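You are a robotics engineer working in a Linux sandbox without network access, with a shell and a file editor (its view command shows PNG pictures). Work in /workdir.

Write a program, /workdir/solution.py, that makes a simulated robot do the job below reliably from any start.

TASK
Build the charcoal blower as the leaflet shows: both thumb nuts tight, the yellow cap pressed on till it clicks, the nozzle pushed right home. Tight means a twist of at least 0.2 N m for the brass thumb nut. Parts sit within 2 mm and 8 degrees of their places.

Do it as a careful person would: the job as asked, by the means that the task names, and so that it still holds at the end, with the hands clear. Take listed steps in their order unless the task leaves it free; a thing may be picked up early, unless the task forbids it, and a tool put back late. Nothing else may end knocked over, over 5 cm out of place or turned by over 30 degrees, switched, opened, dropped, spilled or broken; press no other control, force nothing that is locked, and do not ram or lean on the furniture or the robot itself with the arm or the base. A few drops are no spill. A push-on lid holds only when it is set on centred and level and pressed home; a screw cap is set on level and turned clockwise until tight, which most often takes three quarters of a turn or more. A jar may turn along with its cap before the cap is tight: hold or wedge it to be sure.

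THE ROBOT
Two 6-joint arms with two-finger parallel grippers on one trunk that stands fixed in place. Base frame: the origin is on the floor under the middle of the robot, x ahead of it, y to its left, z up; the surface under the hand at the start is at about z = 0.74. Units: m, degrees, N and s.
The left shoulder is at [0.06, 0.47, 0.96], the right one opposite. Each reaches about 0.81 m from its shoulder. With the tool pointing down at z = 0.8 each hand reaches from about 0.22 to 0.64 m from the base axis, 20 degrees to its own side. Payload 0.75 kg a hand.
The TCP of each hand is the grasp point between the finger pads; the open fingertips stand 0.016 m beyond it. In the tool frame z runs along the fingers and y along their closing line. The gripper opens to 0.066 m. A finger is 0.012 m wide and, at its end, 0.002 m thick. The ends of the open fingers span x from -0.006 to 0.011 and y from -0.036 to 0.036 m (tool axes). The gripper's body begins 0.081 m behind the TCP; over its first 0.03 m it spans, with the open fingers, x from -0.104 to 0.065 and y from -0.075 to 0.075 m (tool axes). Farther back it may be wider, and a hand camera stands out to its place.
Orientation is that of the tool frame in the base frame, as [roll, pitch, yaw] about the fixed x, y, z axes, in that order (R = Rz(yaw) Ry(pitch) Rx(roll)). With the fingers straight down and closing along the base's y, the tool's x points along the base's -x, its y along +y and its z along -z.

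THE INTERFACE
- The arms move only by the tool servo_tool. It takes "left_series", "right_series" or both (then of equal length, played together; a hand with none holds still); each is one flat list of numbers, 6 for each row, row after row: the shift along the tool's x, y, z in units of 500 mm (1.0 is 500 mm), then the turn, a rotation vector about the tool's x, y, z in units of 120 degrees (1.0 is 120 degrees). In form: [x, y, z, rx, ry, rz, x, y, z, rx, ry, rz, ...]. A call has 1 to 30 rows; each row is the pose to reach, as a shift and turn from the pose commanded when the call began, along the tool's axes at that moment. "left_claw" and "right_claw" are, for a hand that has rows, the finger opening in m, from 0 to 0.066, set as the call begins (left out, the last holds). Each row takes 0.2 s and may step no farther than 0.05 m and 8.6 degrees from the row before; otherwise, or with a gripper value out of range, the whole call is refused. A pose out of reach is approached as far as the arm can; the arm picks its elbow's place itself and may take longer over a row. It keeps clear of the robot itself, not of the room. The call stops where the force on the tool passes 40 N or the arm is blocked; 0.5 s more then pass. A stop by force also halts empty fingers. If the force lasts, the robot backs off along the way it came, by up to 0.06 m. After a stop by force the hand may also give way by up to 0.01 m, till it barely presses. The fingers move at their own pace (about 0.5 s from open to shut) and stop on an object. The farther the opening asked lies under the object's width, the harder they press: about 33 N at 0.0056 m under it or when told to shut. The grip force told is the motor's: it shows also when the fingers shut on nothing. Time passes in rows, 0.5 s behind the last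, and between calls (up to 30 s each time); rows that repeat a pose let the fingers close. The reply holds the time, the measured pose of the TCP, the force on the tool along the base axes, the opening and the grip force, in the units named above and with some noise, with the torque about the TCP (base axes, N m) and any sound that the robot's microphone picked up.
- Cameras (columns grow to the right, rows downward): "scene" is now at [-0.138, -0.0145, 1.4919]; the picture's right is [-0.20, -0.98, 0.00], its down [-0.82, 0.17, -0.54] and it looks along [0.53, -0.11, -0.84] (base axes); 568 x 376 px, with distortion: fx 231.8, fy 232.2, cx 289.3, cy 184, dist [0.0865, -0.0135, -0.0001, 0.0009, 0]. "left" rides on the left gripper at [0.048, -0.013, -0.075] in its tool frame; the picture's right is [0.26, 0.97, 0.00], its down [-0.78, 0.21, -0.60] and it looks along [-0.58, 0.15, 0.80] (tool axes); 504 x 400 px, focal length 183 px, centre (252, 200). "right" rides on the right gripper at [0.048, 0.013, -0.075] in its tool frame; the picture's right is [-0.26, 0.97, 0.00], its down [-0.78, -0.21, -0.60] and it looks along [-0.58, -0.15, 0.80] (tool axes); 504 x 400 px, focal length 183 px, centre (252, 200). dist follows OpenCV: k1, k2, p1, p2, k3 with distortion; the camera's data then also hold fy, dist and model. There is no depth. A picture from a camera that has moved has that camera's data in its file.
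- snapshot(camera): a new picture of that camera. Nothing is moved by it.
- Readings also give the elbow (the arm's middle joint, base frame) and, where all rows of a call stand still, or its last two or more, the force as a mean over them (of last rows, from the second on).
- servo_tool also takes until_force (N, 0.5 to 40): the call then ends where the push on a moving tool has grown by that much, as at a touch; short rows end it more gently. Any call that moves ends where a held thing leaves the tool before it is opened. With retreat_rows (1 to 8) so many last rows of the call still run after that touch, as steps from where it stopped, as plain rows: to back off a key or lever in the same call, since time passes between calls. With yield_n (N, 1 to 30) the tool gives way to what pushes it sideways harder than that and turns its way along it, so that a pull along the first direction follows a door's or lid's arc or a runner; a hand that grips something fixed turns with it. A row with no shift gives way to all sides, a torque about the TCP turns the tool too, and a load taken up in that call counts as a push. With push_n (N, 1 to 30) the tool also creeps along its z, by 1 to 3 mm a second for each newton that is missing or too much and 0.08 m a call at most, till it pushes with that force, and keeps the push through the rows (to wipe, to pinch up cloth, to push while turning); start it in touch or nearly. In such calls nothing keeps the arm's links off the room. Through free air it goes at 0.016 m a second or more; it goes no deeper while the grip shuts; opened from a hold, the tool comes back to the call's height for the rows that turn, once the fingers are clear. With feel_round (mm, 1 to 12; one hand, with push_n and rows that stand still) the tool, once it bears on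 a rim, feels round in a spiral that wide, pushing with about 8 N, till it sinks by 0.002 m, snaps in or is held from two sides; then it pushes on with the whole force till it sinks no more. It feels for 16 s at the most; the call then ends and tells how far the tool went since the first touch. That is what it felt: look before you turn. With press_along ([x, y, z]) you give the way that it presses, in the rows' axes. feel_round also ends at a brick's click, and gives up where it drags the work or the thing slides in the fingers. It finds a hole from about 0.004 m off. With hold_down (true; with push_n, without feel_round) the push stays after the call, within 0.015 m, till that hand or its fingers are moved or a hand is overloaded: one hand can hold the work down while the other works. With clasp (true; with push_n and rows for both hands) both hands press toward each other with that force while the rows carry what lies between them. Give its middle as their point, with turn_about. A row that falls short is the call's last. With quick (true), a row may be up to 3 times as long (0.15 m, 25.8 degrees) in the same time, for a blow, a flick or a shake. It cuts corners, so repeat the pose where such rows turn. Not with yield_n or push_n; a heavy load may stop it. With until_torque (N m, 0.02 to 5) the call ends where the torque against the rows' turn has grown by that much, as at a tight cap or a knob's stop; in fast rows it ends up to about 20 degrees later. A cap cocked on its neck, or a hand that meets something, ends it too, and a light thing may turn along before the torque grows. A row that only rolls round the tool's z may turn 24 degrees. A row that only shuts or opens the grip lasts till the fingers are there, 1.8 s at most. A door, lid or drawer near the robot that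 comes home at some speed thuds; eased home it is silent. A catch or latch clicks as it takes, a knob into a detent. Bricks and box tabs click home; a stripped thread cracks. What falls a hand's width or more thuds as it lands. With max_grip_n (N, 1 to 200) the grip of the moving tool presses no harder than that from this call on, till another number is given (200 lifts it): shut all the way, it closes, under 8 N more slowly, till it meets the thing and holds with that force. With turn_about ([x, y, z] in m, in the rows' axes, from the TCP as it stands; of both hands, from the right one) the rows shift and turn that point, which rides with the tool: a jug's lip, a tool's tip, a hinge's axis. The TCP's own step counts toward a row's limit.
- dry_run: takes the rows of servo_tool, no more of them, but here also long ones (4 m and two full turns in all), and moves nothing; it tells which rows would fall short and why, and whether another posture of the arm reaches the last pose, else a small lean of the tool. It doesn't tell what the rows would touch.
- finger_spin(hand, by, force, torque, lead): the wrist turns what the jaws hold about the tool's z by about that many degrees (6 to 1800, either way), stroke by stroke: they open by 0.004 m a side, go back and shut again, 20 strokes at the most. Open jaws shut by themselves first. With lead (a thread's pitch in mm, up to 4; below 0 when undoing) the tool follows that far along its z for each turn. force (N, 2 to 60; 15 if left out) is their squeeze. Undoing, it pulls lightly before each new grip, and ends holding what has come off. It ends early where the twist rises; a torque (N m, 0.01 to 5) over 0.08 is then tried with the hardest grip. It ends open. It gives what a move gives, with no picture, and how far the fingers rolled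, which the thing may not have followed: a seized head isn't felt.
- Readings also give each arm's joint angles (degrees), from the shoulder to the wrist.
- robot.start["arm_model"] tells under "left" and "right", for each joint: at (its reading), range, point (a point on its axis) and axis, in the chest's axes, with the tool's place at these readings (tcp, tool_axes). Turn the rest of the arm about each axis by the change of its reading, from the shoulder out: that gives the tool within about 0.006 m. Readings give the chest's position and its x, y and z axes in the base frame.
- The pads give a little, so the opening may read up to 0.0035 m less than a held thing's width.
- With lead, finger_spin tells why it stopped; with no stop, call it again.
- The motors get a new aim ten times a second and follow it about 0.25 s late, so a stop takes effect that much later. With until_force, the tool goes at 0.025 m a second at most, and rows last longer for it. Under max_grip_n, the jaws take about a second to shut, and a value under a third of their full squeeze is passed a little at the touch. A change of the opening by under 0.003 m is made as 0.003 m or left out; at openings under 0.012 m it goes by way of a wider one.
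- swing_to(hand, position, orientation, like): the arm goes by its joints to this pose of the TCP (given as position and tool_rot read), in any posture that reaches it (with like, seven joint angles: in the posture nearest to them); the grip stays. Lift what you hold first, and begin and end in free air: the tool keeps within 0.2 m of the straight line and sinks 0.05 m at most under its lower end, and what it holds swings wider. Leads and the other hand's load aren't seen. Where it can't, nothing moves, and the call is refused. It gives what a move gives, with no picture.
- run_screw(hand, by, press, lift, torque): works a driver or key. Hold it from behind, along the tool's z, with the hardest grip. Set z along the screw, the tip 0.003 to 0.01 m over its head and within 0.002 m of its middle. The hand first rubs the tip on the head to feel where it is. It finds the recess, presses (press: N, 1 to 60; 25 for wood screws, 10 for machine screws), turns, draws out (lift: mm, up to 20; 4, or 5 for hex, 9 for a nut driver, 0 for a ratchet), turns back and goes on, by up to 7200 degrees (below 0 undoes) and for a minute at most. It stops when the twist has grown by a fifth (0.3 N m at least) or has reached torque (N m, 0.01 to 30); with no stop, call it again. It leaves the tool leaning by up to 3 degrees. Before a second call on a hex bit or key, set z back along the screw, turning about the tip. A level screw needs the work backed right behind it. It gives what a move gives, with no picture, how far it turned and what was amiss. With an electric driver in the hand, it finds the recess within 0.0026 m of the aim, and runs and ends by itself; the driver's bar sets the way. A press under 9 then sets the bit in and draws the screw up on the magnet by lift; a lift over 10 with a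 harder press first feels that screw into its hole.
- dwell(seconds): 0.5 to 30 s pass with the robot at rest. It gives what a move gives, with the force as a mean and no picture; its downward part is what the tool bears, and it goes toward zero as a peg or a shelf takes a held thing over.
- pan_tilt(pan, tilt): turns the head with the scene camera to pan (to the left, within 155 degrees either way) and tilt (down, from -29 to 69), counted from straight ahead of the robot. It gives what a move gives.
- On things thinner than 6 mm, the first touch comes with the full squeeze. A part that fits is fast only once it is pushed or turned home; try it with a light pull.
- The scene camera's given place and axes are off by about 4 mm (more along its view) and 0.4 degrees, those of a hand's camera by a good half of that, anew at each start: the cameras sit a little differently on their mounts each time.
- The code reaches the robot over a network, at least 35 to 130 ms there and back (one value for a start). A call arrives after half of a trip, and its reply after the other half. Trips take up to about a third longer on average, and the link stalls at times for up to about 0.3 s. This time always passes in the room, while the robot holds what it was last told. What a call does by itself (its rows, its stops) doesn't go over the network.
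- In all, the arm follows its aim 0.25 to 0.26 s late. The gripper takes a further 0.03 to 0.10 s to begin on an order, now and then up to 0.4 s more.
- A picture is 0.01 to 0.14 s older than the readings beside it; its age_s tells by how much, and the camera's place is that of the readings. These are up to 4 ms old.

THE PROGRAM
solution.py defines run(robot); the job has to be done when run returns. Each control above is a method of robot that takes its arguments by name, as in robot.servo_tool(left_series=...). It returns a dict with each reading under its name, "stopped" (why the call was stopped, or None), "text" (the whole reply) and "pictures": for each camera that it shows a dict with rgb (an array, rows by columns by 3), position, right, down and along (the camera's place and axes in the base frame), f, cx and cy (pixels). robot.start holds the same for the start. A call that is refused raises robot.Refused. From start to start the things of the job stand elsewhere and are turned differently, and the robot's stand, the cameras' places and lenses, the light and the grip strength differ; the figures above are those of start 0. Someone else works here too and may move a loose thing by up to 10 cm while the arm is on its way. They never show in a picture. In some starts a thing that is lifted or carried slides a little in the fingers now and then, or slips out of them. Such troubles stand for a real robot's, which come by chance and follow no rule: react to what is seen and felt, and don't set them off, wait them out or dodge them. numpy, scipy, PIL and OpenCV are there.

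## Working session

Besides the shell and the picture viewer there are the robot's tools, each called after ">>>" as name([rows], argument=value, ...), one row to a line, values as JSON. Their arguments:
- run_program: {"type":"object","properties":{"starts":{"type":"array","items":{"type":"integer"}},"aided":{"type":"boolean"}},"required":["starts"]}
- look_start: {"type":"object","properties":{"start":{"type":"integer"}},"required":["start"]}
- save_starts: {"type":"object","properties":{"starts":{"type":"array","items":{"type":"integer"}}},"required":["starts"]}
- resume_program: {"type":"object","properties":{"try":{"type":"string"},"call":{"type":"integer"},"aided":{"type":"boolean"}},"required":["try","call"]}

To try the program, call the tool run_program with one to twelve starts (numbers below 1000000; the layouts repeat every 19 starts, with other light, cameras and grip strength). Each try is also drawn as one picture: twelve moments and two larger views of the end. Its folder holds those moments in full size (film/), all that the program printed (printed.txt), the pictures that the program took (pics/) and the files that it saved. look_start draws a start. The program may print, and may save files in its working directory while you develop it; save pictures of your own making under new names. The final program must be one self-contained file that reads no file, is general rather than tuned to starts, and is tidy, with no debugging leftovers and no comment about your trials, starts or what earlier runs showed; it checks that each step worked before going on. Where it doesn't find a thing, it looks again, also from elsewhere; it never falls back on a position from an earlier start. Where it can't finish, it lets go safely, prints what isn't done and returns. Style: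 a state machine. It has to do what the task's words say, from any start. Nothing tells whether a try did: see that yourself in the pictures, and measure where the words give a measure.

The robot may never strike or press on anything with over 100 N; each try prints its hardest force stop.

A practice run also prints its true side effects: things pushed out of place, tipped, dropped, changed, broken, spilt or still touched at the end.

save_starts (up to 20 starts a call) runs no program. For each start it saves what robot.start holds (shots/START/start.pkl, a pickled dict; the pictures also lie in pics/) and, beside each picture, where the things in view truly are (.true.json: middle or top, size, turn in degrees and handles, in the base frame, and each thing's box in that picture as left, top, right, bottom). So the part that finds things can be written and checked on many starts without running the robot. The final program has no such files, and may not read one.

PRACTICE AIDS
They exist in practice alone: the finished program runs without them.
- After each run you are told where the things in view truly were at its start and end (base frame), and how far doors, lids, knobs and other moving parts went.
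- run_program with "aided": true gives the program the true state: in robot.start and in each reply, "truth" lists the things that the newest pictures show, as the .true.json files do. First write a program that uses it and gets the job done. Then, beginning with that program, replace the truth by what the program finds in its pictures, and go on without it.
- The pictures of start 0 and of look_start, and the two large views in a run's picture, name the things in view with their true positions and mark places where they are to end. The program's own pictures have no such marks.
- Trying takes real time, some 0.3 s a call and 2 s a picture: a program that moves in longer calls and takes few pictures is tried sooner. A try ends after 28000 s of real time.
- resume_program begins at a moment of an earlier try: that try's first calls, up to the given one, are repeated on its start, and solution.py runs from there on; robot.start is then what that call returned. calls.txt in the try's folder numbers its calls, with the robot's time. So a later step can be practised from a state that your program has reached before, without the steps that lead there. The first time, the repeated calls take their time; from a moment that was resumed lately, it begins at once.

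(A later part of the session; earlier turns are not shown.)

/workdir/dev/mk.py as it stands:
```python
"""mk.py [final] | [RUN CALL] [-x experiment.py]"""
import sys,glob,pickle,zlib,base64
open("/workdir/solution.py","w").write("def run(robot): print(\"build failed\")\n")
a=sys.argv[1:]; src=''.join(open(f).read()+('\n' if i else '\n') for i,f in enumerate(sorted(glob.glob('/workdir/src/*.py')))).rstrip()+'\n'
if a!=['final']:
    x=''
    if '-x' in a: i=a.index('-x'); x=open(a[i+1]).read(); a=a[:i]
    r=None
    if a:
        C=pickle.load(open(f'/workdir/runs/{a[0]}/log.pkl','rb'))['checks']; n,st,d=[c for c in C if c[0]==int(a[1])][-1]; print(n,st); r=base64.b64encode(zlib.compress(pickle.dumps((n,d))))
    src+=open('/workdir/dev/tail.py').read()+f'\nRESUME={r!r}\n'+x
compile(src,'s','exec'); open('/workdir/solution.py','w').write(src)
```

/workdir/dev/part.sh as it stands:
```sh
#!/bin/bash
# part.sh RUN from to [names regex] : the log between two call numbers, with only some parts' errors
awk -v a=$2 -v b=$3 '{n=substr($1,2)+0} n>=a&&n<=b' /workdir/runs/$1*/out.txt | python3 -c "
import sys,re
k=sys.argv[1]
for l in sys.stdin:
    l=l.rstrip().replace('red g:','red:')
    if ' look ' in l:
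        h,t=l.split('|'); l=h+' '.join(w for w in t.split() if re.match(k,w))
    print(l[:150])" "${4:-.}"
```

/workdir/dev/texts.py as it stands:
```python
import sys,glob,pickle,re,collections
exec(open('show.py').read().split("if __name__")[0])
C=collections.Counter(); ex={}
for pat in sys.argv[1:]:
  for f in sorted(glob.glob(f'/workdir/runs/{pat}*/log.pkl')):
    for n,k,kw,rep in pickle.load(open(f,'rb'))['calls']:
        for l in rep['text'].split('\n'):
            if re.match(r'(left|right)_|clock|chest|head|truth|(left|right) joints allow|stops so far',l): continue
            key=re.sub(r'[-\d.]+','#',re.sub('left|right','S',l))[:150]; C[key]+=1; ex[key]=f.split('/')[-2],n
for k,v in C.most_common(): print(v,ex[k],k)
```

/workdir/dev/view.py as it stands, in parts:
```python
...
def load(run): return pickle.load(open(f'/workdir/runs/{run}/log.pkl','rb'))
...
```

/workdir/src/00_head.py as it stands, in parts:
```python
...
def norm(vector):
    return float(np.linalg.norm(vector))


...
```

```bash
cd /workdir; grep -v "^.[0-9]*. == take_stock" runs/043_start124/out.txt | cut -c1-130 | head -70
```

```text
[463] == recover t=0
[466]  look 0 r +nut | plate:12,5,2,0d nut:9,6,-0,t180
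[466] == fetch t=667
[466] take nut right lean 0 askew -28  [ 0.42 -0.13]
[468]  look 1 r | crank:12,4,0,0d red g:12,4,-0,0d nut:12,4,15,t180
[468] >> Setback in fetch: the nut lies elsewhere.
[468] == recover t=673
[471]  look 2 r | 
[471] == fetch t=677
[471] take nut right lean 150 askew -28 rough [ 0.42 -0.14]
[473]  look 3 r | red g:12,4,-0,0d cream:12,4,-0,0d nut:12,4,15,t180
[477]  look 4 r | crank:12,4,0,0d red g:12,4,-0,0d nut:12,4,15,t180
[480]   gap 23.4 of 25.4
[484]  look 5 r | crank:12,4,0,0d nut:17,-2,18,t98
[489]  look 6 r +nut | crank:12,4,0,1d red g:12,4,-0,0d nut:16,-3,13,t90
[489] == fetch t=708
[489] take nut right lean -60 askew -101 rough [ 0.41 -0.13]
[492]  look 7 r | crank:12,4,0,1d nut:16,-1,13,t90
[497]  look 8 r | crank:12,4,0,1d red g:12,4,-0,0d nut:16,-1,13,t90
[500]   gap 23.8 of 25.4
[502] servo_tool stopped in row 13 (right hand): the held thing left the tool; the commanded pose is now the measured one
[502] >> Setback in fetch: the nut has slipped in the fingers.
[502] == recover t=744
[505]  look 9 r +nut | crank:12,4,0,0d red g:12,4,-0,0d nut:12,5,-0
[505] == fetch t=747
[505] take nut right lean 0 askew -28  [ 0.42 -0.14]
[507]  look 10 r | crank:12,4,0,0d red g:12,4,-0,0d nut:12,5,-0
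[512]  look 11 r | crank:12,4,0,1d red g:12,4,-0,0d nut:12,5,-0
[515]   gap 23.8 of 25.4
[516] == line_up t=765
[518]  look 12 r | case:11,5,0,-1d plate:12,5,1,0d fan:12,6,-0,-0d nut:11,5,0,t1
[520]  look 13 r | case:11,5,0,-1d plate:12,5,1,0d nut:12,5,1,t1
[523]  look 14 r | case:11,5,0,-1d plate:12,5,1,0d nut:11,5,1,t1
[527]  look 15 r | case:11,5,0,-1d plate:12,5,1,0d nut:11,5,1,t1
[527]   off [ 0.2 -0.1 16.2] yaw 0.0 tilt 0.2
[527] == enter t=778
[529]  look 16 r | case:11,5,0,-1d plate:12,5,1,0d nut:12,6,1,t2
[530]   off [ 0.   0.1 14.4] yaw 0.0 tilt 0.1
[530] == line_up t=783
[532]  look 17 r | case:11,5,0,-1d plate:12,5,1,-0d fan:12,5,-0,-0d nut:12,5,1,t3
[534]  look 18 r | case:11,5,0,-1d plate:12,5,1,-0d nut:11,5,1,t2
[535]  look 19 r | case:11,5,0,-1d plate:12,5,1,0d nut:12,5,2,t2
[536]  look 20 r | case:11,5,0,-1d plate:12,5,1,0d nut:12,5,2,t2
[536]   off [ 0.1 -0.  15.7] yaw 0.0 tilt 0.8
[536] == enter t=787
[538]  look 21 r | case:11,5,0,-1d plate:12,5,1,0d nut:11,4,1,t5
[539]   off [-0.   0.   7.5] yaw -0.0 tilt 0.1
[539] == check t=793
[541]  look 22 r | case:11,5,0,-1d plate:12,5,1,0d fan:11,5,-0,-0d nut:12,5,1
[541]   off [-0.  -0.1  6.8] yaw 0.0 tilt 0.1
[541] == screw t=795
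[546]  look 23 r | case:11,5,0,-1d plate:12,5,1,0d crank:12,4,0,1d nut:12,5,-0
[558]  look 24 r | case:11,5,0,-0d plate:12,5,1,-0d crank:12,4,0,0d nut:12,5,0
[569]  look 25 r | case:11,5,0,-0d plate:12,5,1,-1d crank:12,4,0,0d nut:12,5,-0
[578]  look 26 r | case:11,5,0,0d plate:12,5,1,-0d crank:12,4,0,0d nut:13,5,0
[585]  look 27 r | case:11,6,0,0d plate:12,5,1,-0d crank:12,4,0,0d nut:13,5,1
[591]  look 28 r | case:12,5,0,-1d plate:12,5,1,0d crank:12,4,0,0d nut:12,5,-0
[599]  look 29 r | case:11,5,0,0d plate:12,5,1,-0d crank:12,4,0,0d nut:12,5,0
[605]  look 30 r | case:11,6,0,-1d plate:12,5,1,0d crank:12,4,0,0d nut:12,5,1
[613]  look 31 r | case:11,6,0,-0d plate:12,5,1,-0d crank:12,4,0,0d nut:13,6,0
[616] servo_tool stopped in row 22 (right hand): the torque grew by the amount asked; the commanded pose is now the measured one
[616]   off [ 0.5 -0.   1.4] yaw -0.0 tilt 0.4
[616] == tighten t=945
[620]  look 32 r | case:11,5,0,-0d plate:12,5,1,-1d crank:12,4,0,0d nut:13,5,1
[630]   off [ 0.5 -0.   0.5] yaw 0.0 tilt 0.5
[630] == check t=961
[632]  look 33 r | case:11,5,0,-0d plate:12,5,1,0d fan:12,5,-1,-1d nut:13,5,0
[632]   off [ 0.5 -0.   0.4] yaw -0.0 tilt 0.4
[632] == finish t=963
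[634] >> Not done: the cream gear, the red gear, the crank, the cap, the nozzle.
```

```bash
cd /workdir; python3 dev/mk.py
```

```text
(no output)
```

>>> run_program(starts=[137,138,139,140,141,142,143,144,145,146,147,148], aided=true)

```text
start 137: the program ran to its end; ended at 1177 s after 764 calls; force stops 0; side effects: none; picture: runs/044_start137/film.png
truly, at the start (base frame, m): bronze bush middle [0.46, -0.002, 0.745], turned -36.0 degrees; fan wheel middle [0.314, 0.143, 0.761], turned 163.0 degrees; blower side plate middle [0.565, 0.286, 0.765], turned -6.0 degrees; cream double gear middle [0.583, -0.361, 0.75], turned -1.0 degrees; red crank gear middle [0.397, -0.271, 0.75], turned -152.0 degrees; blower crank middle [0.631, -0.213, 0.761], turned 99.0 degrees; blower nozzle middle [0.52, -0.268, 0.757], turned -144.0 degrees; brass thumb nut middle [0.515, 0.119, 0.747], turned -80.0 degrees; brass thumb nut middle [0.342, -0.075, 0.747], turned -32.0 degrees; yellow crank cap middle [0.462, -0.055, 0.747], turned 88.0 degrees; blue blower case middle [0.587, -0.045, 0.77], turned -90.0 degrees
truly, at the end (base frame, m): fan wheel middle [0.309, -0.011, 0.776], turned 132.0 degrees; blower side plate middle [0.304, -0.02, 0.805], turned -85.0 degrees; cream double gear middle [0.306, 0.022, 0.797], turned 95.0 degrees; red crank gear middle [0.34, 0.005, 0.809], turned -85.0 degrees; blower crank middle [0.343, -0.02, 0.829], turned -85.0 degrees; blower nozzle middle [0.282, -0.145, 0.758], turned -85.0 degrees; brass thumb nut middle [0.246, 0.024, 0.791], turned -156.0 degrees; brass thumb nut middle [0.352, -0.07, 0.791], turned -82.0 degrees; yellow crank cap middle [0.34, 0.005, 0.828], turned 138.0 degrees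; blue faucet lever middle [0.478, 0.502, 0.746], turned -140.0 degrees; blue gland nut middle [0.46, 0.59, 0.748], turned -90.0 degrees; brass spindle middle [0.57, 0.51, 0.766], turned -90.0 degrees; black seat ring middle [0.55, 0.58, 0.745], turned -90.0 degrees

start 138: the program ran to its end; ended at 1184 s after 783 calls; force stops 0; side effects: none; picture: runs/044_start138/film.png
truly, at the start (base frame, m): bronze bush middle [0.57, -0.092, 0.745], turned 54.0 degrees; fan wheel middle [0.426, 0.246, 0.761], turned -30.0 degrees; blower side plate middle [0.61, 0.325, 0.765], turned 10.0 degrees; cream double gear middle [0.337, 0.095, 0.75], turned -6.0 degrees; red crank gear middle [0.641, -0.104, 0.75], turned 28.0 degrees; blower crank middle [0.396, -0.128, 0.761], turned -36.0 degrees; blower nozzle middle [0.574, -0.299, 0.757], turned 143.0 degrees; brass thumb nut middle [0.544, 0.208, 0.747], turned 59.0 degrees; brass thumb nut middle [0.433, 0.066, 0.747], turned -64.0 degrees; yellow crank cap middle [0.426, -0.014, 0.747], turned -153.0 degrees; blue blower case middle [0.587, 0.055, 0.77], turned -90.0 degrees
truly, at the end (base frame, m): fan wheel middle [0.306, -0.003, 0.776], turned -46.0 degrees; blower side plate middle [0.302, -0.012, 0.805], turned -82.0 degrees; cream double gear middle [0.302, 0.03, 0.797], turned -81.0 degrees; red crank gear middle [0.337, 0.015, 0.809], turned -172.0 degrees; blower crank middle [0.34, -0.01, 0.829], turned -82.0 degrees; blower nozzle middle [0.286, -0.138, 0.758], turned -82.0 degrees; brass thumb nut middle [0.242, 0.029, 0.791], turned -76.0 degrees; brass thumb nut middle [0.352, -0.059, 0.792], turned -151.0 degrees; yellow crank cap middle [0.336, 0.015, 0.828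], turned -98.0 degrees; blue faucet lever middle [0.478, 0.602, 0.746], turned -140.0 degrees; blue gland nut middle [0.46, 0.69, 0.748], turned -90.0 degrees; brass spindle middle [0.57, 0.61, 0.766], turned -90.0 degrees; black seat ring middle [0.55, 0.68, 0.745], turned -90.0 degrees

start 139: the program ran to its end; ended at 1224 s after 810 calls; force stops 0; side effects: none; picture: runs/044_start139/film.png
truly, at the start (base frame, m): bronze bush middle [0.614, -0.203, 0.745], turned 137.0 degrees; fan wheel middle [0.43, 0.203, 0.761], turned 63.0 degrees; blower side plate middle [0.634, 0.318, 0.765], turned 169.0 degrees; cream double gear middle [0.546, -0.19, 0.75], turned 19.0 degrees; red crank gear middle [0.279, -0.288, 0.75], turned 39.0 degrees; blower crank middle [0.312, -0.159, 0.761], turned 167.0 degrees; blower nozzle middle [0.618, -0.329, 0.757], turned 31.0 degrees; brass thumb nut middle [0.344, 0.072, 0.747], turned 87.0 degrees; brass thumb nut middle [0.415, 0.084, 0.747], turned 106.0 degrees; yellow crank cap middle [0.465, -0.146, 0.747], turned -33.0 degrees; blue blower case middle [0.587, -0.045, 0.77], turned -90.0 degrees
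truly, at the end (base frame, m): fan wheel middle [0.304, -0.011, 0.776], turned 24.0 degrees; blower side plate middle [0.298, -0.019, 0.805], turned -85.0 degrees; cream double gear middle [0.301, 0.023, 0.797], turned 94.0 degrees; red crank gear middle [0.335, 0.006, 0.809], turned 95.0 degrees; blower crank middle [0.338, -0.019, 0.829], turned -85.0 degrees; blower nozzle middle [0.275, -0.144, 0.758], turned -85.0 degrees; brass thumb nut middle [0.241, 0.024, 0.791], turned 11.0 degrees; brass thumb nut middle [0.346, -0.069, 0.791], turned 101.0 degrees; yellow crank cap middle [0.335, 0.006, 0.829], turned 16.0 degrees; blue faucet lever middle [0.478, 0.502, 0.746], turned -140.0 degrees; blue gland nut middle [0.46, 0.59, 0.748], turned -90.0 degrees; brass spindle middle [0.57, 0.51, 0.766], turned -90.0 degrees; black seat ring middle [0.55, 0.58, 0.745], turned -90.0 degrees

start 140: the program ran to its end; ended at 1093 s after 705 calls; force stops 0; side effects: none; picture: runs/044_start140/film.png
truly, at the start (base frame, m): bronze bush middle [0.425, 0.067, 0.745], turned -165.0 degrees; fan wheel middle [0.322, 0.206, 0.761], turned 30.0 degrees; blower side plate middle [0.675, 0.373, 0.765], turned -135.0 degrees; cream double gear middle [0.354, -0.021, 0.75], turned -170.0 degrees; red crank gear middle [0.643, -0.354, 0.75], turned -146.0 degrees; blower crank middle [0.515, -0.273, 0.761], turned -35.0 degrees; blower nozzle middle [0.508, -0.19, 0.757], turned 173.0 degrees; brass thumb nut middle [0.474, 0.156, 0.747], turned 39.0 degrees; brass thumb nut middle [0.534, 0.157, 0.747], turned -28.0 degrees; yellow crank cap middle [0.413, -0.132, 0.747], turned -131.0 degrees; blue blower case middle [0.587, 0.005, 0.77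], turned -90.0 degrees
truly, at the end (base frame, m): fan wheel middle [0.294, -0.005, 0.776], turned -13.0 degrees; blower side plate middle [0.289, -0.013, 0.805], turned -85.0 degrees; cream double gear middle [0.292, 0.028, 0.797], turned -85.0 degrees; red crank gear middle [0.325, 0.011, 0.809], turned -175.0 degrees; blower crank middle [0.327, -0.014, 0.829], turned -85.0 degrees; blower nozzle middle [0.266, -0.138, 0.758], turned -84.0 degrees; brass thumb nut middle [0.336, -0.063, 0.792], turned 70.0 degrees; brass thumb nut middle [0.232, 0.031, 0.791], turned -62.0 degrees; yellow crank cap middle [0.325, 0.011, 0.828], turned -81.0 degrees; blue faucet lever middle [0.478, 0.552, 0.746], turned -140.0 degrees; blue gland nut middle [0.46, 0.64, 0.748], turned -90.0 degrees; brass spindle middle [0.57, 0.56, 0.766], turned -90.0 degrees

start 141: the program ran to its end; ended at 1170 s after 790 calls; force stops 0; side effects: none; picture: runs/044_start141/film.png
truly, at the start (base frame, m): bronze bush middle [0.686, -0.231, 0.745], turned -90.0 degrees; fan wheel middle [0.437, 0.357, 0.761], turned 96.0 degrees; blower side plate middle [0.62, 0.309, 0.765], turned -16.0 degrees; cream double gear middle [0.482, -0.067, 0.75], turned -157.0 degrees; red crank gear middle [0.465, -0.26, 0.75], turned -109.0 degrees; blower crank middle [0.302, -0.008, 0.761], turned -19.0 degrees; blower nozzle middle [0.587, -0.135, 0.757], turned -121.0 degrees; brass thumb nut middle [0.382, 0.184, 0.747], turned -30.0 degrees; brass thumb nut middle [0.45, 0.111, 0.747], turned -69.0 degrees; yellow crank cap middle [0.407, 0.039, 0.747], turned 88.0 degrees; blue blower case middle [0.587, 0.105, 0.77], turned -90.0 degrees
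truly, at the end (base frame, m): fan wheel middle [0.303, -0.004, 0.776], turned 63.0 degrees; blower side plate middle [0.298, -0.013, 0.805], turned -81.0 degrees; cream double gear middle [0.297, 0.029, 0.797], turned -81.0 degrees; red crank gear middle [0.333, 0.014, 0.809], turned -82.0 degrees; blower crank middle [0.336, -0.01, 0.829], turned -81.0 degrees; blower nozzle middle [0.285, -0.139, 0.758], turned -80.0 degrees; brass thumb nut middle [0.349, -0.059, 0.792], turned -67.0 degrees; brass thumb nut middle [0.238, 0.027, 0.791], turned -129.0 degrees; yellow crank cap middle [0.333, 0.014, 0.828], turned 52.0 degrees; blue faucet lever middle [0.478, 0.652, 0.746], turned -140.0 degrees; blue gland nut middle [0.46, 0.74, 0.748], turned -90.0 degrees

start 142: the program ran to its end; ended at 1118 s after 711 calls; force stops 0; side effects: none; picture: runs/044_start142/film.png
truly, at the start (base frame, m): bronze bush middle [0.433, -0.078, 0.745], turned 11.0 degrees; fan wheel middle [0.33, 0.324, 0.761], turned -176.0 degrees; blower side plate middle [0.573, 0.332, 0.765], turned -73.0 degrees; cream double gear middle [0.563, -0.252, 0.75], turned 105.0 degrees; red crank gear middle [0.372, 0.028, 0.75], turned -98.0 degrees; blower crank middle [0.59, -0.06, 0.761], turned 23.0 degrees; blower nozzle middle [0.464, -0.181, 0.757], turned 113.0 degrees; brass thumb nut middle [0.445, 0.203, 0.747], turned -41.0 degrees; brass thumb nut middle [0.37, 0.21, 0.747], turned 68.0 degrees; yellow crank cap middle [0.419, 0.118, 0.747], turned 86.0 degrees; blue blower case middle [0.587, 0.105, 0.77], turned -90.0 degrees
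truly, at the end (base frame, m): fan wheel middle [0.302, -0.018, 0.776], turned 124.0 degrees; blower side plate middle [0.296, -0.026, 0.805], turned -91.0 degrees; cream double gear middle [0.303, 0.016, 0.797], turned -91.0 degrees; red crank gear middle [0.335, -0.005, 0.809], turned 0.0 degrees; blower crank middle [0.335, -0.03, 0.829], turned -90.0 degrees; blower nozzle middle [0.26, -0.147, 0.758], turned -91.0 degrees; brass thumb nut middle [0.338, -0.081, 0.791], turned -32.0 degrees; brass thumb nut middle [0.244, 0.024, 0.791], turned 0.0 degrees; yellow crank cap middle [0.335, -0.005, 0.828], turned 40.0 degrees; blue faucet lever middle [0.478, 0.652, 0.746], turned -140.0 degrees; brass spindle middle [0.57, 0.66, 0.766], turned -90.0 degrees; blue gland nut middle [0.46, 0.74, 0.748], turned -90.0 degrees

start 143: the program ran to its end; ended at 1220 s after 823 calls; force stops 0; side effects: none; picture: runs/044_start143/film.png
truly, at the start (base frame, m): bronze bush middle [0.449, 0.227, 0.745], turned 169.0 degrees; fan wheel middle [0.358, 0.256, 0.761], turned 83.0 degrees; blower side plate middle [0.581, 0.224, 0.765], turned 70.0 degrees; cream double gear middle [0.366, -0.127, 0.75], turned 84.0 degrees; red crank gear middle [0.399, -0.215, 0.75], turned 44.0 degrees; blower crank middle [0.45, -0.02, 0.761], turned 74.0 degrees; blower nozzle middle [0.584, -0.233, 0.757], turned 59.0 degrees; brass thumb nut middle [0.447, 0.058, 0.747], turned 59.0 degrees; brass thumb nut middle [0.454, 0.141, 0.747], turned 29.0 degrees; yellow crank cap middle [0.462, -0.115, 0.747], turned 91.0 degrees; blue blower case middle [0.587, -0.045, 0.77], turned -90.0 degrees; blue faucet lever middle [0.478, 0.502, 0.746], turned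 -140.0 degrees
truly, at the end (base frame, m): fan wheel middle [0.296, -0.015, 0.776], turned 53.0 degrees; blower side plate middle [0.291, -0.023, 0.805], turned -88.0 degrees; cream double gear middle [0.295, 0.019, 0.797], turned 94.0 degrees; red crank gear middle [0.328, 0.0, 0.809], turned 93.0 degrees; blower crank middle [0.329, -0.025, 0.829], turned -87.0 degrees; blower nozzle middle [0.262, -0.146, 0.758], turned -88.0 degrees; brass thumb nut middle [0.336, -0.075, 0.791], turned 52.0 degrees; brass thumb nut middle [0.236, 0.024, 0.791], turned -48.0 degrees; yellow crank cap middle [0.328, 0.0, 0.828], turned 139.0 degrees; blue faucet lever middle [0.478, 0.502, 0.746], turned -140.0 degrees; blue gland nut middle [0.46, 0.59, 0.748], turned -90.0 degrees; brass spindle middle [0.57, 0.51, 0.766], turned -90.0 degrees; black seat ring middle [0.55, 0.58, 0.745], turned -90.0 degrees

start 144: the program ran to its end; ended at 1384 s after 912 calls; force stops 0; side effects: none; picture: runs/044_start144/film.png
truly, at the start (base frame, m): bronze bush middle [0.454, 0.012, 0.745], turned -171.0 degrees; fan wheel middle [0.389, 0.229, 0.761], turned -60.0 degrees; blower side plate middle [0.571, 0.379, 0.765], turned 83.0 degrees; cream double gear middle [0.564, -0.094, 0.75], turned -149.0 degrees; red crank gear middle [0.45, -0.338, 0.75], turned -49.0 degrees; blower crank middle [0.401, -0.215, 0.761], turned 98.0 degrees; blower nozzle middle [0.628, -0.244, 0.757], turned 50.0 degrees; brass thumb nut middle [0.504, 0.212, 0.747], turned 158.0 degrees; brass thumb nut middle [0.476, 0.075, 0.747], turned -87.0 degrees; yellow crank cap middle [0.46, 0.121, 0.747], turned -23.0 degrees; blue blower case middle [0.587, 0.055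, 0.77], turned -90.0 degrees
truly, at the end (base frame, m): fan wheel middle [0.291, -0.009, 0.776], turned -117.0 degrees; blower side plate middle [0.287, -0.018, 0.805], turned -81.0 degrees; cream double gear middle [0.286, 0.024, 0.797], turned -81.0 degrees; red crank gear middle [0.321, 0.009, 0.809], turned 11.0 degrees; blower crank middle [0.326, -0.015, 0.829], turned -79.0 degrees; blower nozzle middle [0.273, -0.143, 0.758], turned -81.0 degrees; brass thumb nut middle [0.338, -0.064, 0.792], turned 165.0 degrees; brass thumb nut middle [0.227, 0.023, 0.791], turned 179.0 degrees; yellow crank cap middle [0.321, 0.01, 0.828], turned 30.0 degrees; blue faucet lever middle [0.478, 0.602, 0.746], turned -140.0 degrees; blue gland nut middle [0.46, 0.69, 0.748], turned -90.0 degrees; brass spindle middle [0.57, 0.61, 0.766], turned -90.0 degrees; black seat ring middle [0.55, 0.68, 0.745], turned -90.0 degrees

start 145: the program ran to its end; ended at 1296 s after 831 calls; force stops 0; side effects: none; picture: runs/044_start145/film.png
truly, at the start (base frame, m): bronze bush middle [0.413, -0.135, 0.745], turned 35.0 degrees; fan wheel middle [0.417, 0.247, 0.761], turned -106.0 degrees; blower side plate middle [0.622, 0.321, 0.765], turned -50.0 degrees; cream double gear middle [0.363, 0.053, 0.75], turned 92.0 degrees; red crank gear middle [0.506, -0.313, 0.75], turned -161.0 degrees; blower crank middle [0.602, -0.173, 0.761], turned -55.0 degrees; blower nozzle middle [0.651, -0.353, 0.757], turned 3.0 degrees; brass thumb nut middle [0.432, 0.128, 0.747], turned -100.0 degrees; brass thumb nut middle [0.461, -0.053, 0.747], turned -132.0 degrees; yellow crank cap middle [0.51, -0.139, 0.747], turned 93.0 degrees; blue blower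 case middle [0.587, 0.005, 0.77], turned -90.0 degrees
truly, at the end (base frame, m): fan wheel middle [0.291, -0.006, 0.776], turned -157.0 degrees; blower side plate middle [0.285, -0.015, 0.805], turned -86.0 degrees; cream double gear middle [0.288, 0.027, 0.797], turned 94.0 degrees; red crank gear middle [0.322, 0.009, 0.809], turned -85.0 degrees; blower crank middle [0.325, -0.016, 0.829], turned -85.0 degrees; blower nozzle middle [0.259, -0.138, 0.758], turned -86.0 degrees; brass thumb nut middle [0.229, 0.031, 0.791], turned -164.0 degrees; brass thumb nut middle [0.331, -0.066, 0.792], turned 160.0 degrees; yellow crank cap middle [0.322, 0.009, 0.828], turned 157.0 degrees; blue faucet lever middle [0.478, 0.552, 0.746], turned -140.0 degrees; blue gland nut middle [0.46, 0.64, 0.748], turned -90.0 degrees; brass spindle middle [0.57, 0.56, 0.766], turned -90.0 degrees

start 146: the program ran to its end; ended at 1143 s after 770 calls; force stops 0; side effects: none; picture: runs/044_start146/film.png
truly, at the start (base frame, m): bronze bush middle [0.461, -0.238, 0.745], turned -63.0 degrees; fan wheel middle [0.389, 0.351, 0.761], turned -63.0 degrees; blower side plate middle [0.58, 0.332, 0.765], turned 83.0 degrees; cream double gear middle [0.463, 0.098, 0.75], turned 178.0 degrees; red crank gear middle [0.466, -0.165, 0.75], turned 110.0 degrees; blower crank middle [0.586, -0.276, 0.761], turned 98.0 degrees; blower nozzle middle [0.594, -0.125, 0.757], turned -141.0 degrees; brass thumb nut middle [0.434, 0.182, 0.747], turned -58.0 degrees; brass thumb nut middle [0.492, 0.223, 0.747], turned -24.0 degrees; yellow crank cap middle [0.377, -0.045, 0.747], turned 175.0 degrees; blue blower case middle [0.587, 0.055, 0.77], turned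 -90.0 degrees
truly, at the end (base frame, m): fan wheel middle [0.299, 0.012, 0.776], turned -75.0 degrees; blower side plate middle [0.295, 0.003, 0.805], turned -76.0 degrees; cream double gear middle [0.291, 0.045, 0.797], turned 102.0 degrees; red crank gear middle [0.327, 0.033, 0.809], turned 105.0 degrees; blower crank middle [0.333, 0.009, 0.829], turned -75.0 degrees; blower nozzle middle [0.293, -0.123, 0.758], turned -76.0 degrees; brass thumb nut middle [0.35, -0.039, 0.792], turned 11.0 degrees; brass thumb nut middle [0.232, 0.038, 0.791], turned -108.0 degrees; yellow crank cap middle [0.327, 0.034, 0.828], turned 145.0 degrees; blue faucet lever middle [0.478, 0.602, 0.746], turned -140.0 degrees; blue gland nut middle [0.46, 0.69, 0.748], turned -90.0 degrees; brass spindle middle [0.57, 0.61, 0.766], turned -90.0 degrees

start 147: the program ran to its end; ended at 1320 s after 827 calls; force stops 0; side effects: none; picture: runs/044_start147/film.png
truly, at the start (base frame, m): bronze bush middle [0.361, 0.112, 0.745], turned 92.0 degrees; fan wheel middle [0.32, 0.214, 0.761], turned -133.0 degrees; blower side plate middle [0.592, 0.309, 0.765], turned -19.0 degrees; cream double gear middle [0.522, -0.368, 0.75], turned 94.0 degrees; red crank gear middle [0.287, -0.112, 0.75], turned 175.0 degrees; blower crank middle [0.766, -0.278, 0.761], turned 7.0 degrees; blower nozzle middle [0.65, -0.293, 0.757], turned 127.0 degrees; brass thumb nut middle [0.412, 0.011, 0.747], turned 41.0 degrees; brass thumb nut middle [0.324, 0.017, 0.747], turned -146.0 degrees; yellow crank cap middle [0.434, -0.104, 0.747], turned -104.0 degrees; blue blower case middle [0.587, -0.045, 0.77], turned -90.0 degrees
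truly, at the end (base frame, m): fan wheel middle [0.308, -0.004, 0.776], turned -160.0 degrees; blower side plate middle [0.302, -0.012, 0.805], turned -88.0 degrees; cream double gear middle [0.307, 0.03, 0.797], turned -88.0 degrees; red crank gear middle [0.34, 0.011, 0.809], turned -87.0 degrees; blower crank middle [0.341, -0.014, 0.829], turned -87.0 degrees; blower nozzle middle [0.272, -0.135, 0.758], turned -88.0 degrees; brass thumb nut middle [0.247, 0.036, 0.791], turned -10.0 degrees; brass thumb nut middle [0.347, -0.064, 0.791], turned 180.0 degrees; yellow crank cap middle [0.34, 0.011, 0.828], turned -56.0 degrees; blue faucet lever middle [0.478, 0.502, 0.746], turned -140.0 degrees; blue gland nut middle [0.46, 0.59, 0.748], turned -90.0 degrees; brass spindle middle [0.57, 0.51, 0.766], turned -90.0 degrees; black seat ring middle [0.55, 0.58, 0.745], turned -90.0 degrees

start 148: the program ran to its end; ended at 1094 s after 728 calls; force stops 0; side effects: none; picture: runs/044_start148/film.png
truly, at the start (base frame, m): bronze bush middle [0.476, -0.293, 0.745], turned -140.0 degrees; fan wheel middle [0.504, 0.239, 0.761], turned -146.0 degrees; blower side plate middle [0.668, 0.257, 0.765], turned 8.0 degrees; cream double gear middle [0.358, -0.229, 0.75], turned -92.0 degrees; red crank gear middle [0.318, -0.11, 0.75], turned 113.0 degrees; blower crank middle [0.538, -0.372, 0.761], turned -131.0 degrees; blower nozzle middle [0.623, -0.227, 0.757], turned -110.0 degrees; brass thumb nut middle [0.408, 0.079, 0.747], turned 116.0 degrees; brass thumb nut middle [0.525, 0.105, 0.747], turned -169.0 degrees; yellow crank cap middle [0.45, -0.033, 0.747], turned 148.0 degrees; blue blower case middle [0.587, -0.045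, 0.77], turned -90.0 degrees
truly, at the end (base frame, m): fan wheel middle [0.308, -0.009, 0.776], turned 164.0 degrees; blower side plate middle [0.302, -0.017, 0.805], turned -89.0 degrees; cream double gear middle [0.307, 0.024, 0.797], turned -90.0 degrees; red crank gear middle [0.34, 0.005, 0.809], turned -178.0 degrees; blower crank middle [0.341, -0.02, 0.829], turned -88.0 degrees; blower nozzle middle [0.272, -0.14, 0.758], turned -88.0 degrees; brass thumb nut middle [0.346, -0.07, 0.791], turned 83.0 degrees; brass thumb nut middle [0.248, 0.03, 0.791], turned 50.0 degrees; yellow crank cap middle [0.34, 0.005, 0.828], turned 150.0 degrees; blue faucet lever middle [0.478, 0.502, 0.746], turned -140.0 degrees; blue gland nut middle [0.46, 0.59, 0.748], turned -90.0 degrees; brass spindle middle [0.57, 0.51, 0.766], turned -90.0 degrees; black seat ring middle [0.55, 0.58, 0.745], turned -90.0 degrees
```

```bash
cd /workdir; python3 dev/brief.py 044
```

```text
044_start137 <search@2> nut~ bush~ cap~ case~ bush <line_up@140> sf fan plat nut <line_up@269> tq nut <line_up@405> tq crea <line_up@543> red <line_up@588> sf cran cran cap SNAP nozz BUILT 
   [764] done real 1277 sim 1176 looks 177
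  
044_start138 <search@2> crea~ cran~ cap~ nut~ case~ bush sf bush <line_up@176> sf fan {fetch: fan lies elsewhere.} <recover@216> fan plat sf nut tq nut nut tq crea red sf red cran cap SNAP nozz BUILT 
   [783] done real 1252 sim 1184 looks 172
  
044_start139 <search@2> cran~ nut~ cap~ case~ sf bush bush <line_up@168> sf fan sf plat plat nut tq nut nut tq crea <line_up@590> sf red <line_up@646> cran sf cap SNAP nozz nozz BUILT 
   [810] done real 1262 sim 1224 looks 178
  
044_start140 <search@2> crea~ bush~ case~ bush fan plat plat sf nut tq nut nut tq crea red sf <line_up@511> sf cran sf <line_up@572> cap SNAP nozz <line_up@655> BUILT 
   [705] done real 1208 sim 1093 looks 167
  
044_start141 <search@2> <search@36> cran~ cap~ nut~ crea~ case~ {draw_case: left arm can't get there.} <recover@136> bush sf bush fan sf sf plat sf <line_up@290> nut tq nut -cream <search@452> nut <line_up@488> sf tq crea red cran cap SNAP nozz BUILT 
   [790] done real 1287 sim 1170 looks 171
  
044_start142 <search@2> red~ cap~ bush~ case~ bush fan {fetch: fan lies elsewhere.} <recover@151> fan sf <line_up@185> plat {fetch: fingers missed plate.} <recover@212> <search@215> plat nut tq nut nut tq crea red cran cran cap SNAP nozz <line_up@670> BUILT 
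   [711] done real 1217 sim 1118 looks 171
  
044_start143 <search@2> crea~ nut~ cran~ cap~ case~ bush fan <line_up@197> sf plat sf nut tq nut nut tq crea red sf cran cap sf <line_up@713> <line_up@724> SNAP nozz nozz BUILT 
   [823] done real 1307 sim 1220 looks 177
  
044_start144 <search@2> <search@46> bush~ cap~ nut~ case~ bush sf sf <line_up@202> <line_up@220> {enter: bush doesn't go on.} <recover@236> bush <line_up@265> <line_up@282> {enter: bush doesn't go on.} <recover@297> bush fan plat nut tq nut nut tq crea crea red cran cap SNAP <search@829> nozz nozz sf BUILT 
   [912] done real 1399 sim 1384 looks 216
  
044_start145 <search@2> crea~ nut~ case~ bush fan sf plat sf <line_up@234> sf nut <line_up@290> tq nut tq crea red sf <line_up@617> sf <line_up@656> cran cran cap SNAP nozz nozz BUILT 
   [831] done real 1308 sim 1296 looks 176
  
044_start146 -red <search@2> cap~ crea~ case~ bush fan {fetch: fan lies elsewhere.} <recover@149> fan plat nut sf tq nut tq crea red LEFT {line_up: red gear has slipped in fingers.} <recover@547> <search@550> red cran sf <line_up@623> <line_up@641> cap sf sf SNAP nozz BUILT 
   [770] done real 1214 sim 1143 looks 161
  
044_start147 <search@2> <search@38> red~ LEFT {clear_way: red gear has slipped in fingers.} <recover@85> red~ nut~ nut~ cap~ case~ bush <search@218> fan LEFT {line_up: fan has slipped in fingers.} <recover@229> fan plat nut sf tq nut nut tq crea red cran sf cran sf cap sf <line_up@734> SNAP nozz BUILT 
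   [827] done real 1378 sim 1320 looks 189
  
044_start148 <search@2> red~ cap~ case~ crea~ bush fan plat plat sf <line_up@224> sf sf nut <line_up@286> tq nut nut tq crea red cran cap SNAP nozz sf sf BUILT 
   [728] done real 1170 sim 1094 looks 163
  
```

```bash
cd /workdir; cat dev/nuts.py; python3 dev/nuts.py 044 | cut -c1-220; dev/part.sh 044_start144 176 330 '.' | cut -c1-170
```

```text
"""nuts.py RUN.. : twists while screwing"""
import sys,glob,pickle,numpy as np,re
for r in sys.argv[1:]:
  for d in sorted(glob.glob(f'/workdir/runs/{r}*')):
    L=pickle.load(open(d+'/log.pkl','rb')); C=L['checks']; calls=L['calls']
    for k,(n,st,_) in enumerate(C):
        if st!='screw': continue
        k+=C[k+1][1]=='tighten'; cs=[c for c in calls if n<c[0]<=C[k+1][0]]
        side=[s for s in('left','right') if s+'_claw' in cs[0][2]][0]; o=[]; prev=None
        for c in cs:
            rep=c[3]; tw=rep[side+'_moment'][2]; q=rep[side+'_joint angles'][-1]
            if 'until_torque' in c[2]: o.append(f"{tw:.2f}"+('*%d'%q if rep['stopped'] else ''))
            elif prev is not None and rep[side+'_gripper_force']>10 and side+'_claw' not in c[2] and c[1]=='servo_tool': o.append('%d'%round(tw*100))
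            elif side+'_claw' in c[2] and c[2][side+'_claw']==0: g=rep[side+'_gripper_force']
            prev=q
        z=[t for l in L['looks'] if l['n']>C[k+1][0] and l['truth'] for t in (l['truth']['things'] if isinstance(l['truth'],dict) else l['truth']) if t['name']=='brass thumb nut' and t['foot_top_z'][0]>0.77][:2]
        print(d[-3:],side[0],'g%.0f'%g,*o,'| z',*['%.1f'%(t['foot_top_z'][0]*1000-740) for t in z])
137 l g33 0.06 0.12 0.14 0.09 0.09 0.13 0.04 0.11 -0.24*-83 33 33 38 42 33 38 34 20 21 29 33 48 | z 44.0 44.0
137 r g34 0.07 0.08 0.13 0.13 0.06 0.12 0.17 0.08 -0.28*69 20 16 19 30 33 35 37 37 37 39 28 30 21 11 16 30 44 37 28 23 | z 44.0 44.0
138 l g33 0.07 0.04 0.13 0.09 0.09 0.04 0.04 0.09 0.17 -0.34*109 23 18 11 20 31 33 42 39 31 23 22 16 33 31 51 | z 44.0 44.0
138 r g33 0.07 0.15 0.08 0.10 0.12 0.10 0.10 0.09 -0.22*50 28 33 39 42 36 32 22 18 15 34 42 44 37 34 27 22 12 28 36 46 | z 44.0 44.0
139 l g22 0.08 0.11 0.09 0.12 0.09 0.08 0.13 0.08 -0.14*-76 24 20 10 14 13 29 21 29 30 26 16 20 24 24 36 46 | z 44.0 44.0
139 r g22 0.06 0.12 0.06 0.02 0.07 0.13 0.13 0.09 -0.19*75 19 24 13 13 25 24 31 29 23 24 19 18 17 31 37 33 22 21 21 14 32 27 25 24 16 13 14 31 31 26 16 22 25 23 10 40 49 | z 44.0 44.0
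140 l g33 0.13 0.08 0.03 0.09 0.07 0.08 0.07 0.11 -0.31*-84 38 38 44 | z 44.0 44.0
140 r g33 0.07 0.08 0.11 0.10 0.08 0.12 0.03 0.02 -0.29*53 39 49 | z 44.0 44.0
141 l g26 0.07 0.13 0.11 0.07 0.06 0.03 0.11 0.11 -0.27*-92 10 16 33 37 38 34 35 24 30 26 23 5 41 22 7 | z 44.0 44.0
141 r g27 0.11 0.13 0.11 0.13 0.08 0.06 0.07 0.09 -0.24*59 22 32 30 38 38 31 34 15 22 30 28 30 54 | z 44.0 44.0
142 l g33 0.10 0.12 0.05 0.09 0.05 0.05 0.11 0.09 -0.21*-75 31 27 27 24 18 17 28 41 41 48 | z 44.0 44.0
142 r g33 0.11 0.09 0.07 0.06 0.06 0.09 0.09 0.11 -0.18*44 13 27 27 27 33 30 27 24 5 24 39 37 41 46 | z 44.0 44.0
143 l g24 0.11 0.08 0.04 0.03 0.06 0.03 0.09 0.07 -0.20*-102 17 18 12 9 29 26 33 30 23 16 14 18 23 33 46 | z 44.0 44.0
143 r g24 0.02 0.08 0.14 0.09 0.06 0.07 0.07 0.10 -0.19*82 26 32 32 29 25 22 13 14 13 14 27 33 27 25 21 13 7 21 29 28 4 5 6 22 32 25 25 18 13 18 23 27 40 50 | z 44.0 44.0
144 l g32 0.10 0.10 0.07 0.10 0.10 0.06 0.08 0.08 -0.27*-83 31 39 24 37 11 29 26 28 7 45 49 | z 44.0 44.0
144 r g32 0.11 0.12 0.10 0.08 0.09 0.07 0.07 0.07 -0.16*54 34 36 23 12 9 17 37 35 42 40 32 16 25 23 26 26 52 | z 44.0 44.0
145 l g26 0.15 0.08 0.13 0.06 0.13 0.03 0.11 0.10 -0.19*-95 10 18 31 33 30 24 27 24 18 27 24 36 42 51 | z 44.0 44.0
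145 r g26 0.10 0.08 0.11 0.13 0.08 0.09 0.08 0.09 -0.23*105 18 17 16 9 20 32 39 35 33 30 23 22 12 17 19 35 34 28 21 18 29 33 29 25 20 8 13 21 32 29 29 17 18 18 28 34 49 | z 44.0 44.0
146 l g33 0.06 0.10 0.12 0.05 0.14 0.10 0.10 0.10 -0.23*-75 26 29 25 20 15 29 30 43 41 40 32 15 20 25 35 21 55 | z 44.0 44.0
146 l g34 0.12 0.11 0.08 0.06 0.09 0.10 0.14 0.11 -0.16*-57 34 44 41 33 33 23 18 11 28 41 35 33 32 26 24 13 29 42 42 29 | z 44.0 44.0
147 l g30 0.07 0.11 0.07 0.03 0.13 0.06 0.05 0.11 -0.29*-94 12 20 29 35 36 34 28 24 21 12 20 35 37 33 30 28 18 14 19 36 25 17 12 14 31 43 | z 44.0 44.0
147 r g30 0.07 0.06 0.07 0.08 0.06 0.07 0.08 0.09 -0.28*52 28 32 37 40 44 | z 44.0 44.0
148 l g33 0.06 0.06 0.08 0.10 0.03 0.06 0.09 0.08 -0.25*-92 16 19 33 22 41 39 36 8 19 22 27 36 51 | z 44.0 44.0
148 r g33 0.10 0.13 0.08 0.06 0.09 0.09 0.05 0.05 -0.21*108 29 33 30 32 33 29 26 20 10 17 32 44 35 41 39 30 30 22 18 16 | z 44.0 44.0
[177]  look 54 l case:2,-2,0,-1d bush:2,-1,1
[187]   settle failed 10 [ 0.2   0.32 -2.02] [ 0.08 -0.19 -0.15] [-63.  47.  62.  -0.  74.  -3.]
[188]  look 55 l case:2,-2,0,-0d bush:2,-2,1,t1
[198]   settle failed 10 [-0.37  0.27 -0.4 ] [-0.1  -0.01 -0.03] [-63.  47.  62.  -1.  74.  -3.]
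[199]  look 56 l case:2,-2,0,-0d bush:3,-1,1,t2
[199]   off [-0.4  0.3 58.2] yaw -0.0 tilt 0.2
[199] == enter t=315
[201]  look 57 l case:2,-2,0,-0d bush:2,-1,2,t4
[202]   off [ 0.2  0.8 56.4] yaw 0.0 tilt 0.3
[202] == line_up t=319
[204]  look 58 l case:2,-2,0,-0d bush:2,-1,2,t6
[206]  look 59 l case:2,-2,0,-0d bush:2,-1,2,t5
[208]  look 60 l case:2,-2,0,-0d bush:3,-1,2,t5
[217]  look 61 l case:2,-2,0,-0d bush:2,-1,2,t5
[217]   off [ 0.3 -0.2 58.8] yaw -0.0 tilt 0.4
[217] == enter t=332
[219]  look 62 l case:2,-2,0,-0d bush:2,-1,3,t10
[220]   off [ 0.1 -0.4 56.2] yaw 0.0 tilt 0.2
[220] == line_up t=338
[222]  look 63 l case:2,-2,0,-0d bush:2,-0,2,t6
[224]  look 64 l case:2,-2,0,-0d bush:2,-1,1,t3
[232]  look 65 l case:2,-2,0,-0d bush:2,-0,1,t3
[233]  look 66 l case:2,-2,0,-0d bush:2,-0,1,t3
[233]   off [-0.1  0.3 58.5] yaw -0.0 tilt 0.7
[233] == enter t=348
[235]  look 67 l case:1,-1,0,-0d bush:2,-0,3,t12
[236] >> Setback in enter: the bush doesn't go on.
[236]   off [-0.6 -0.1 59. ] yaw -0.0 tilt 0.5
[236] == recover t=356
[239]  look 68 l cap:5,-3,-0 bush:3,0,5,t25
[244]  look 69 l bush:4,-1,-0
[244] == take_stock t=369
[244] == fetch t=369
[244] take bush left lean 0 askew -2  [0.29 0.1 ]
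[246]  look 70 l bush:4,-1,-0
[248]  look 71 l bush:4,-1,-0
[253]   gap 14.6 of 16.0
[254] == line_up t=384
[256]  look 72 l case:2,-2,0,-0d bush:2,-2,0
[258]  look 73 l case:2,-2,0,-0d bush:3,-1,1,t1
[261]  look 74 l case:2,-2,0,-0d bush:2,-2,1,t1
[262]  look 75 l case:2,-2,0,-0d bush:2,-2,1,t1
[262]   off [-0.3 -0.3 59.3] yaw 0.0 tilt 0.8
[262] == enter t=391
[264]  look 76 l case:2,-2,0,-0d bush:2,-2,1,t2
[265]   off [-0.   0.5 56.4] yaw -0.0 tilt 0.2
[265] == line_up t=396
[267]  look 77 l case:2,-2,0,-0d bush:2,-2,1,t2
[269]  look 78 l case:2,-2,0,-0d bush:2,-2,2,t2
[278]  look 79 l case:2,-2,0,-0d bush:2,-2,2,t3
[279]  look 80 l case:2,-2,0,-0d bush:2,-2,2,t2
[279]   off [-0.1  0.4 57.9] yaw 0.0 tilt 0.1
[279] == enter t=407
[281]  look 81 l case:2,-2,0,-0d bush:2,-2,2,t3
[282]   off [-0.1  0.4 53.6] yaw -0.0 tilt 0.5
[282] == line_up t=412
[284]  look 82 l case:2,-2,0,-0d bush:2,-1,1,t3
[286]  look 83 l case:2,-2,0,-0d bush:2,-1,2,t4
[293]  look 84 l case:2,-2,0,-0d bush:2,-1,1,t4
[294]  look 85 l case:2,-2,0,-0d bush:2,-1,1,t4
[294]   off [-0.2 -0.4 58.5] yaw -0.0 tilt 0.2
[294] == enter t=422
[296]  look 86 l case:2,-2,0,-0d bush:2,-2,2,t6
[297] >> Setback in enter: the bush doesn't go on.
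[297]   off [ 0.1  1.2 56.6] yaw 0.0 tilt 0.2
[297] == recover t=427
[300]  look 87 l cap:6,-3,0 bush:4,-1,2,t5
[305]  look 88 l bush:3,-1,-0
[305] == take_stock t=437
[305] == fetch t=437
[305] take bush left lean 0 askew 0  [0.29 0.1 ]
[307]  look 89 l bush:3,-1,-0
[310]  look 90 l bush:3,-1,-0
[316]   gap 14.6 of 16.0
[317] == line_up t=454
[319]  look 91 l case:1,-2,0,-0d bush:2,-2,-0,t1
[321]  look 92 l case:1,-2,0,-0d bush:1,-2,-0,t1
[329]  look 93 l case:1,-2,0,-0d bush:2,-2,0,t2
[330]  look 94 l case:1,-2,0,-0d bush:2,-2,0,t2
[330]   off [-0.1  0.5 59.3] yaw 0.0 tilt 0.6
[330] == enter t=466
```

```bash
cd /workdir; cat > dev/nuts2.py <<'E'
"""nuts2.py RUN.. : true turn of each nut from look to look, against the hand's roll"""
import sys,glob,pickle,numpy as np,re
def things(l): return (l['truth']['things'] if isinstance(l['truth'],dict) else l['truth']) or []
w=lambda a:(a+180)%360-180
for r in sys.argv[1:]:
  for d in sorted(glob.glob(f'/workdir/runs/{r}*')):
    L=pickle.load(open(d+'/log.pkl','rb')); C=L['checks']; calls=L['calls']
    for k,(n,st,_) in enumerate(C):
        if st!='tighten': continue
        stop=[c for c in calls if c[0]<=n][-1]; side=[s for s in('left','right') if s+'_claw' in [c for c in calls if c[0]>n][0][2]][0]
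        P=np.array(stop[3][side+'_position']); i0=max(i for i,l in enumerate(L['looks']) if l['n']<n); i1=min(i for i,l in enumerate(L['looks']) if l['n']>C[k+1][0]); ys=[]
        for l in L['looks'][i0-1:i1+1]:
            T=things(l); nu=[t for t in T if t['name']=='brass thumb nut' and np.linalg.norm(np.array(t['centre'][:2])-P[:2])<0.03]; pl=[t for t in T if t['name'] in('blower side plate','blue blower case')]
            ys.append(nu[0]['yaw']-pl[0]['yaw'] if nu and pl else np.nan)
        dy=-np.diff(ys)
        print(d[-3:],side[0],'full stroke %.0f'%(dy[0]%360),'| last stroke: hand %.0f nut %.0f'%(stop[3][side+'_joint angles'][-1]+125,dy[1]%360),'| tighten',*['%.0f'%w(x) for x in dy[2:]])
E
python3 dev/nuts2.py 044
```

```text
137 l full stroke 245 | last stroke: hand 41 nut 196 | tighten 15
137 r full stroke 247 | last stroke: hand 195 nut 180 | tighten 18
138 l full stroke 250 | last stroke: hand 234 nut 8 | tighten 11
138 r full stroke 250 | last stroke: hand 175 nut 166 | tighten 18
139 l full stroke 250 | last stroke: hand 48 nut 200 | tighten 8
139 r full stroke 249 | last stroke: hand 201 nut 198 | tighten 8 6
140 l full stroke 249 | last stroke: hand 40 nut 200 | tighten 9
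140 r full stroke 249 | last stroke: hand 179 nut 179 | tighten 6
141 l full stroke 249 | last stroke: hand 33 nut 199 | tighten 11
141 r full stroke 251 | last stroke: hand 185 nut 174 | tighten 12
142 l full stroke 249 | last stroke: hand 50 nut 191 | tighten 15
142 r full stroke 251 | last stroke: hand 170 nut 161 | tighten 31
143 l full stroke 248 | last stroke: hand 23 nut 207 | tighten 8
143 r full stroke 249 | last stroke: hand 208 nut 196 | tighten 16 6
144 l full stroke 250 | last stroke: hand 41 nut 208 | tighten 11
144 r full stroke 248 | last stroke: hand 180 nut 181 | tighten 11
145 l full stroke 244 | last stroke: hand 30 nut 209 | tighten 11
145 r full stroke 250 | last stroke: hand 231 nut 233 | tighten 8 7
146 l full stroke 249 | last stroke: hand 50 nut 199 | tighten 15
146 l full stroke 249 | last stroke: hand 68 nut 184 | tighten 7
147 l full stroke 247 | last stroke: hand 30 nut 204 | tighten 7 0
147 r full stroke 250 | last stroke: hand 177 nut 175 | tighten 15
148 l full stroke 247 | last stroke: hand 32 nut 203 | tighten 13
148 r full stroke 246 | last stroke: hand 233 nut 221 | tighten 28
```

```bash
cd /workdir; dev/part.sh 044_start141 112 150 '.' | cut -c1-170; dev/part.sh 044_start141 445 462 '.' | cut -c1-170; dev/part.sh 044_start142 198 222 '.' | cut -c1-170; python3 dev/texts.py 044 | cut -c1-250 | head -20
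```

```text
[115]  look 34 l case:8,-2,0,-0d
[124]  look 35 l case:8,-2,0,-0d
[131]   gap 5.1 of 5.0
[136] >> Setback in draw_case: the left arm can't get there.
[136] == recover t=210
[139]  look 36 l case:7,-3,-0,0d
[139] == take_stock t=213
[139] == fetch t=213
[139] take bush right lean 30 askew -5  [ 0.69 -0.24]
[143]  look 37 r nozzl:9,-5,-0,-1d bush:8,-4,-0
[146]  look 38 r bush:9,-4,-0
[447]  look 96 l -cream gear nut:9,-3,-0,t1
[452]  look 97 l case:8,-4,0,1d nut:10,-3,0
[452] == take_stock t=675
[452] == search t=675
[456]  look 98 r +cream gear cream:9,-3,-0,-0d
[456] == take_stock t=686
[456] == fetch t=686
[456] take nut right lean 0 askew 57  [ 0.39 -0.1 ]
[458]  look 99 r case:8,-3,0,0d plate:8,-3,1,0d cream:9,-3,-0,-0d nut:9,-3,0
[200]  look 55 l case:0,4,0,1d fan:2,4,-1,1d
[201]   off [0. 0. 0.] yaw -0.2 tilt 0.0
[201] == check t=289
[203]  look 56 l case:0,4,0,1d fan:1,5,-1,0d
[203]   off [ 0.  -0.  -0.7] yaw -0.8 tilt 0.1
[203] == take_stock t=290
[203] == fetch t=290
[203] take plate left lean 0 askew -91  [0.57 0.35]
[205]  look 57 l plate:-3,9,0,-155d
[209]  look 58 l plate:-3,9,0,-155d
[212] >> Setback in fetch: the fingers missed the plate.
[212] == recover t=304
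[215]  look 59 l 
[215] == take_stock t=307
[215] == search t=307
[217]  look 60 l +plate plate:-3,9,-0,0d
[217] == take_stock t=314
[217] == fetch t=314
[217] take plate left lean 0 askew 28  [0.57 0.35]
[219]  look 61 l plate:-4,8,-0,0dTraceback (most recent call last):
  File "/workdir/dev/texts.py", line 2, in <module>
    exec(open('show.py').read().split("if __name__")[0])
         ~~~~^^^^^^^^^^^
FileNotFoundError: [Errno 2] No such file or directory: 'show.py'
```

```bash
cd /workdir/dev; python3 texts.py 044 | cut -c1-250 | head; grep -n "plate" ../runs/044_start142/out.txt | head -8 | cut -c1-200; python3 show.py 044_start142 57 58 f=plate r=130 w=520 c=2
```

```text
24 ('044_start148', 504) stopped in row # (S hand): the torque grew by the amount asked; the commanded pose is now the measured one
12 ('044_start148', 657) heard: snap
3 ('044_start147', 229) stopped in row # (S hand): the held thing S the tool; the commanded pose is now the measured one
1 ('044_start141', 134) S hand out of reach, approached as far as the arm can: row # (row #: the arm would meet the robot's body; short by # m and # degrees)
12:[20]  look 9 l +plate | plate:-5,11,0,-155d
112:[203] take plate left lean 0 askew -91  [0.57 0.35]
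113:[205]  look 57 l | plate:-3,9,0,-155d
114:[209]  look 58 l | plate:-3,9,0,-155d
115:[212] >> Setback in fetch: the fingers missed the plate.
120:[217]  look 60 l +plate | plate:-3,9,-0,0d
123:[217] take plate left lean 0 askew 28  [0.57 0.35]
124:[219]  look 61 l | plate:-4,8,-0,0d
57 plate:s0.68,c0.95,h0.91,u0.5
58 plate:s0.62,c0.93,h0.71,u0.6
```

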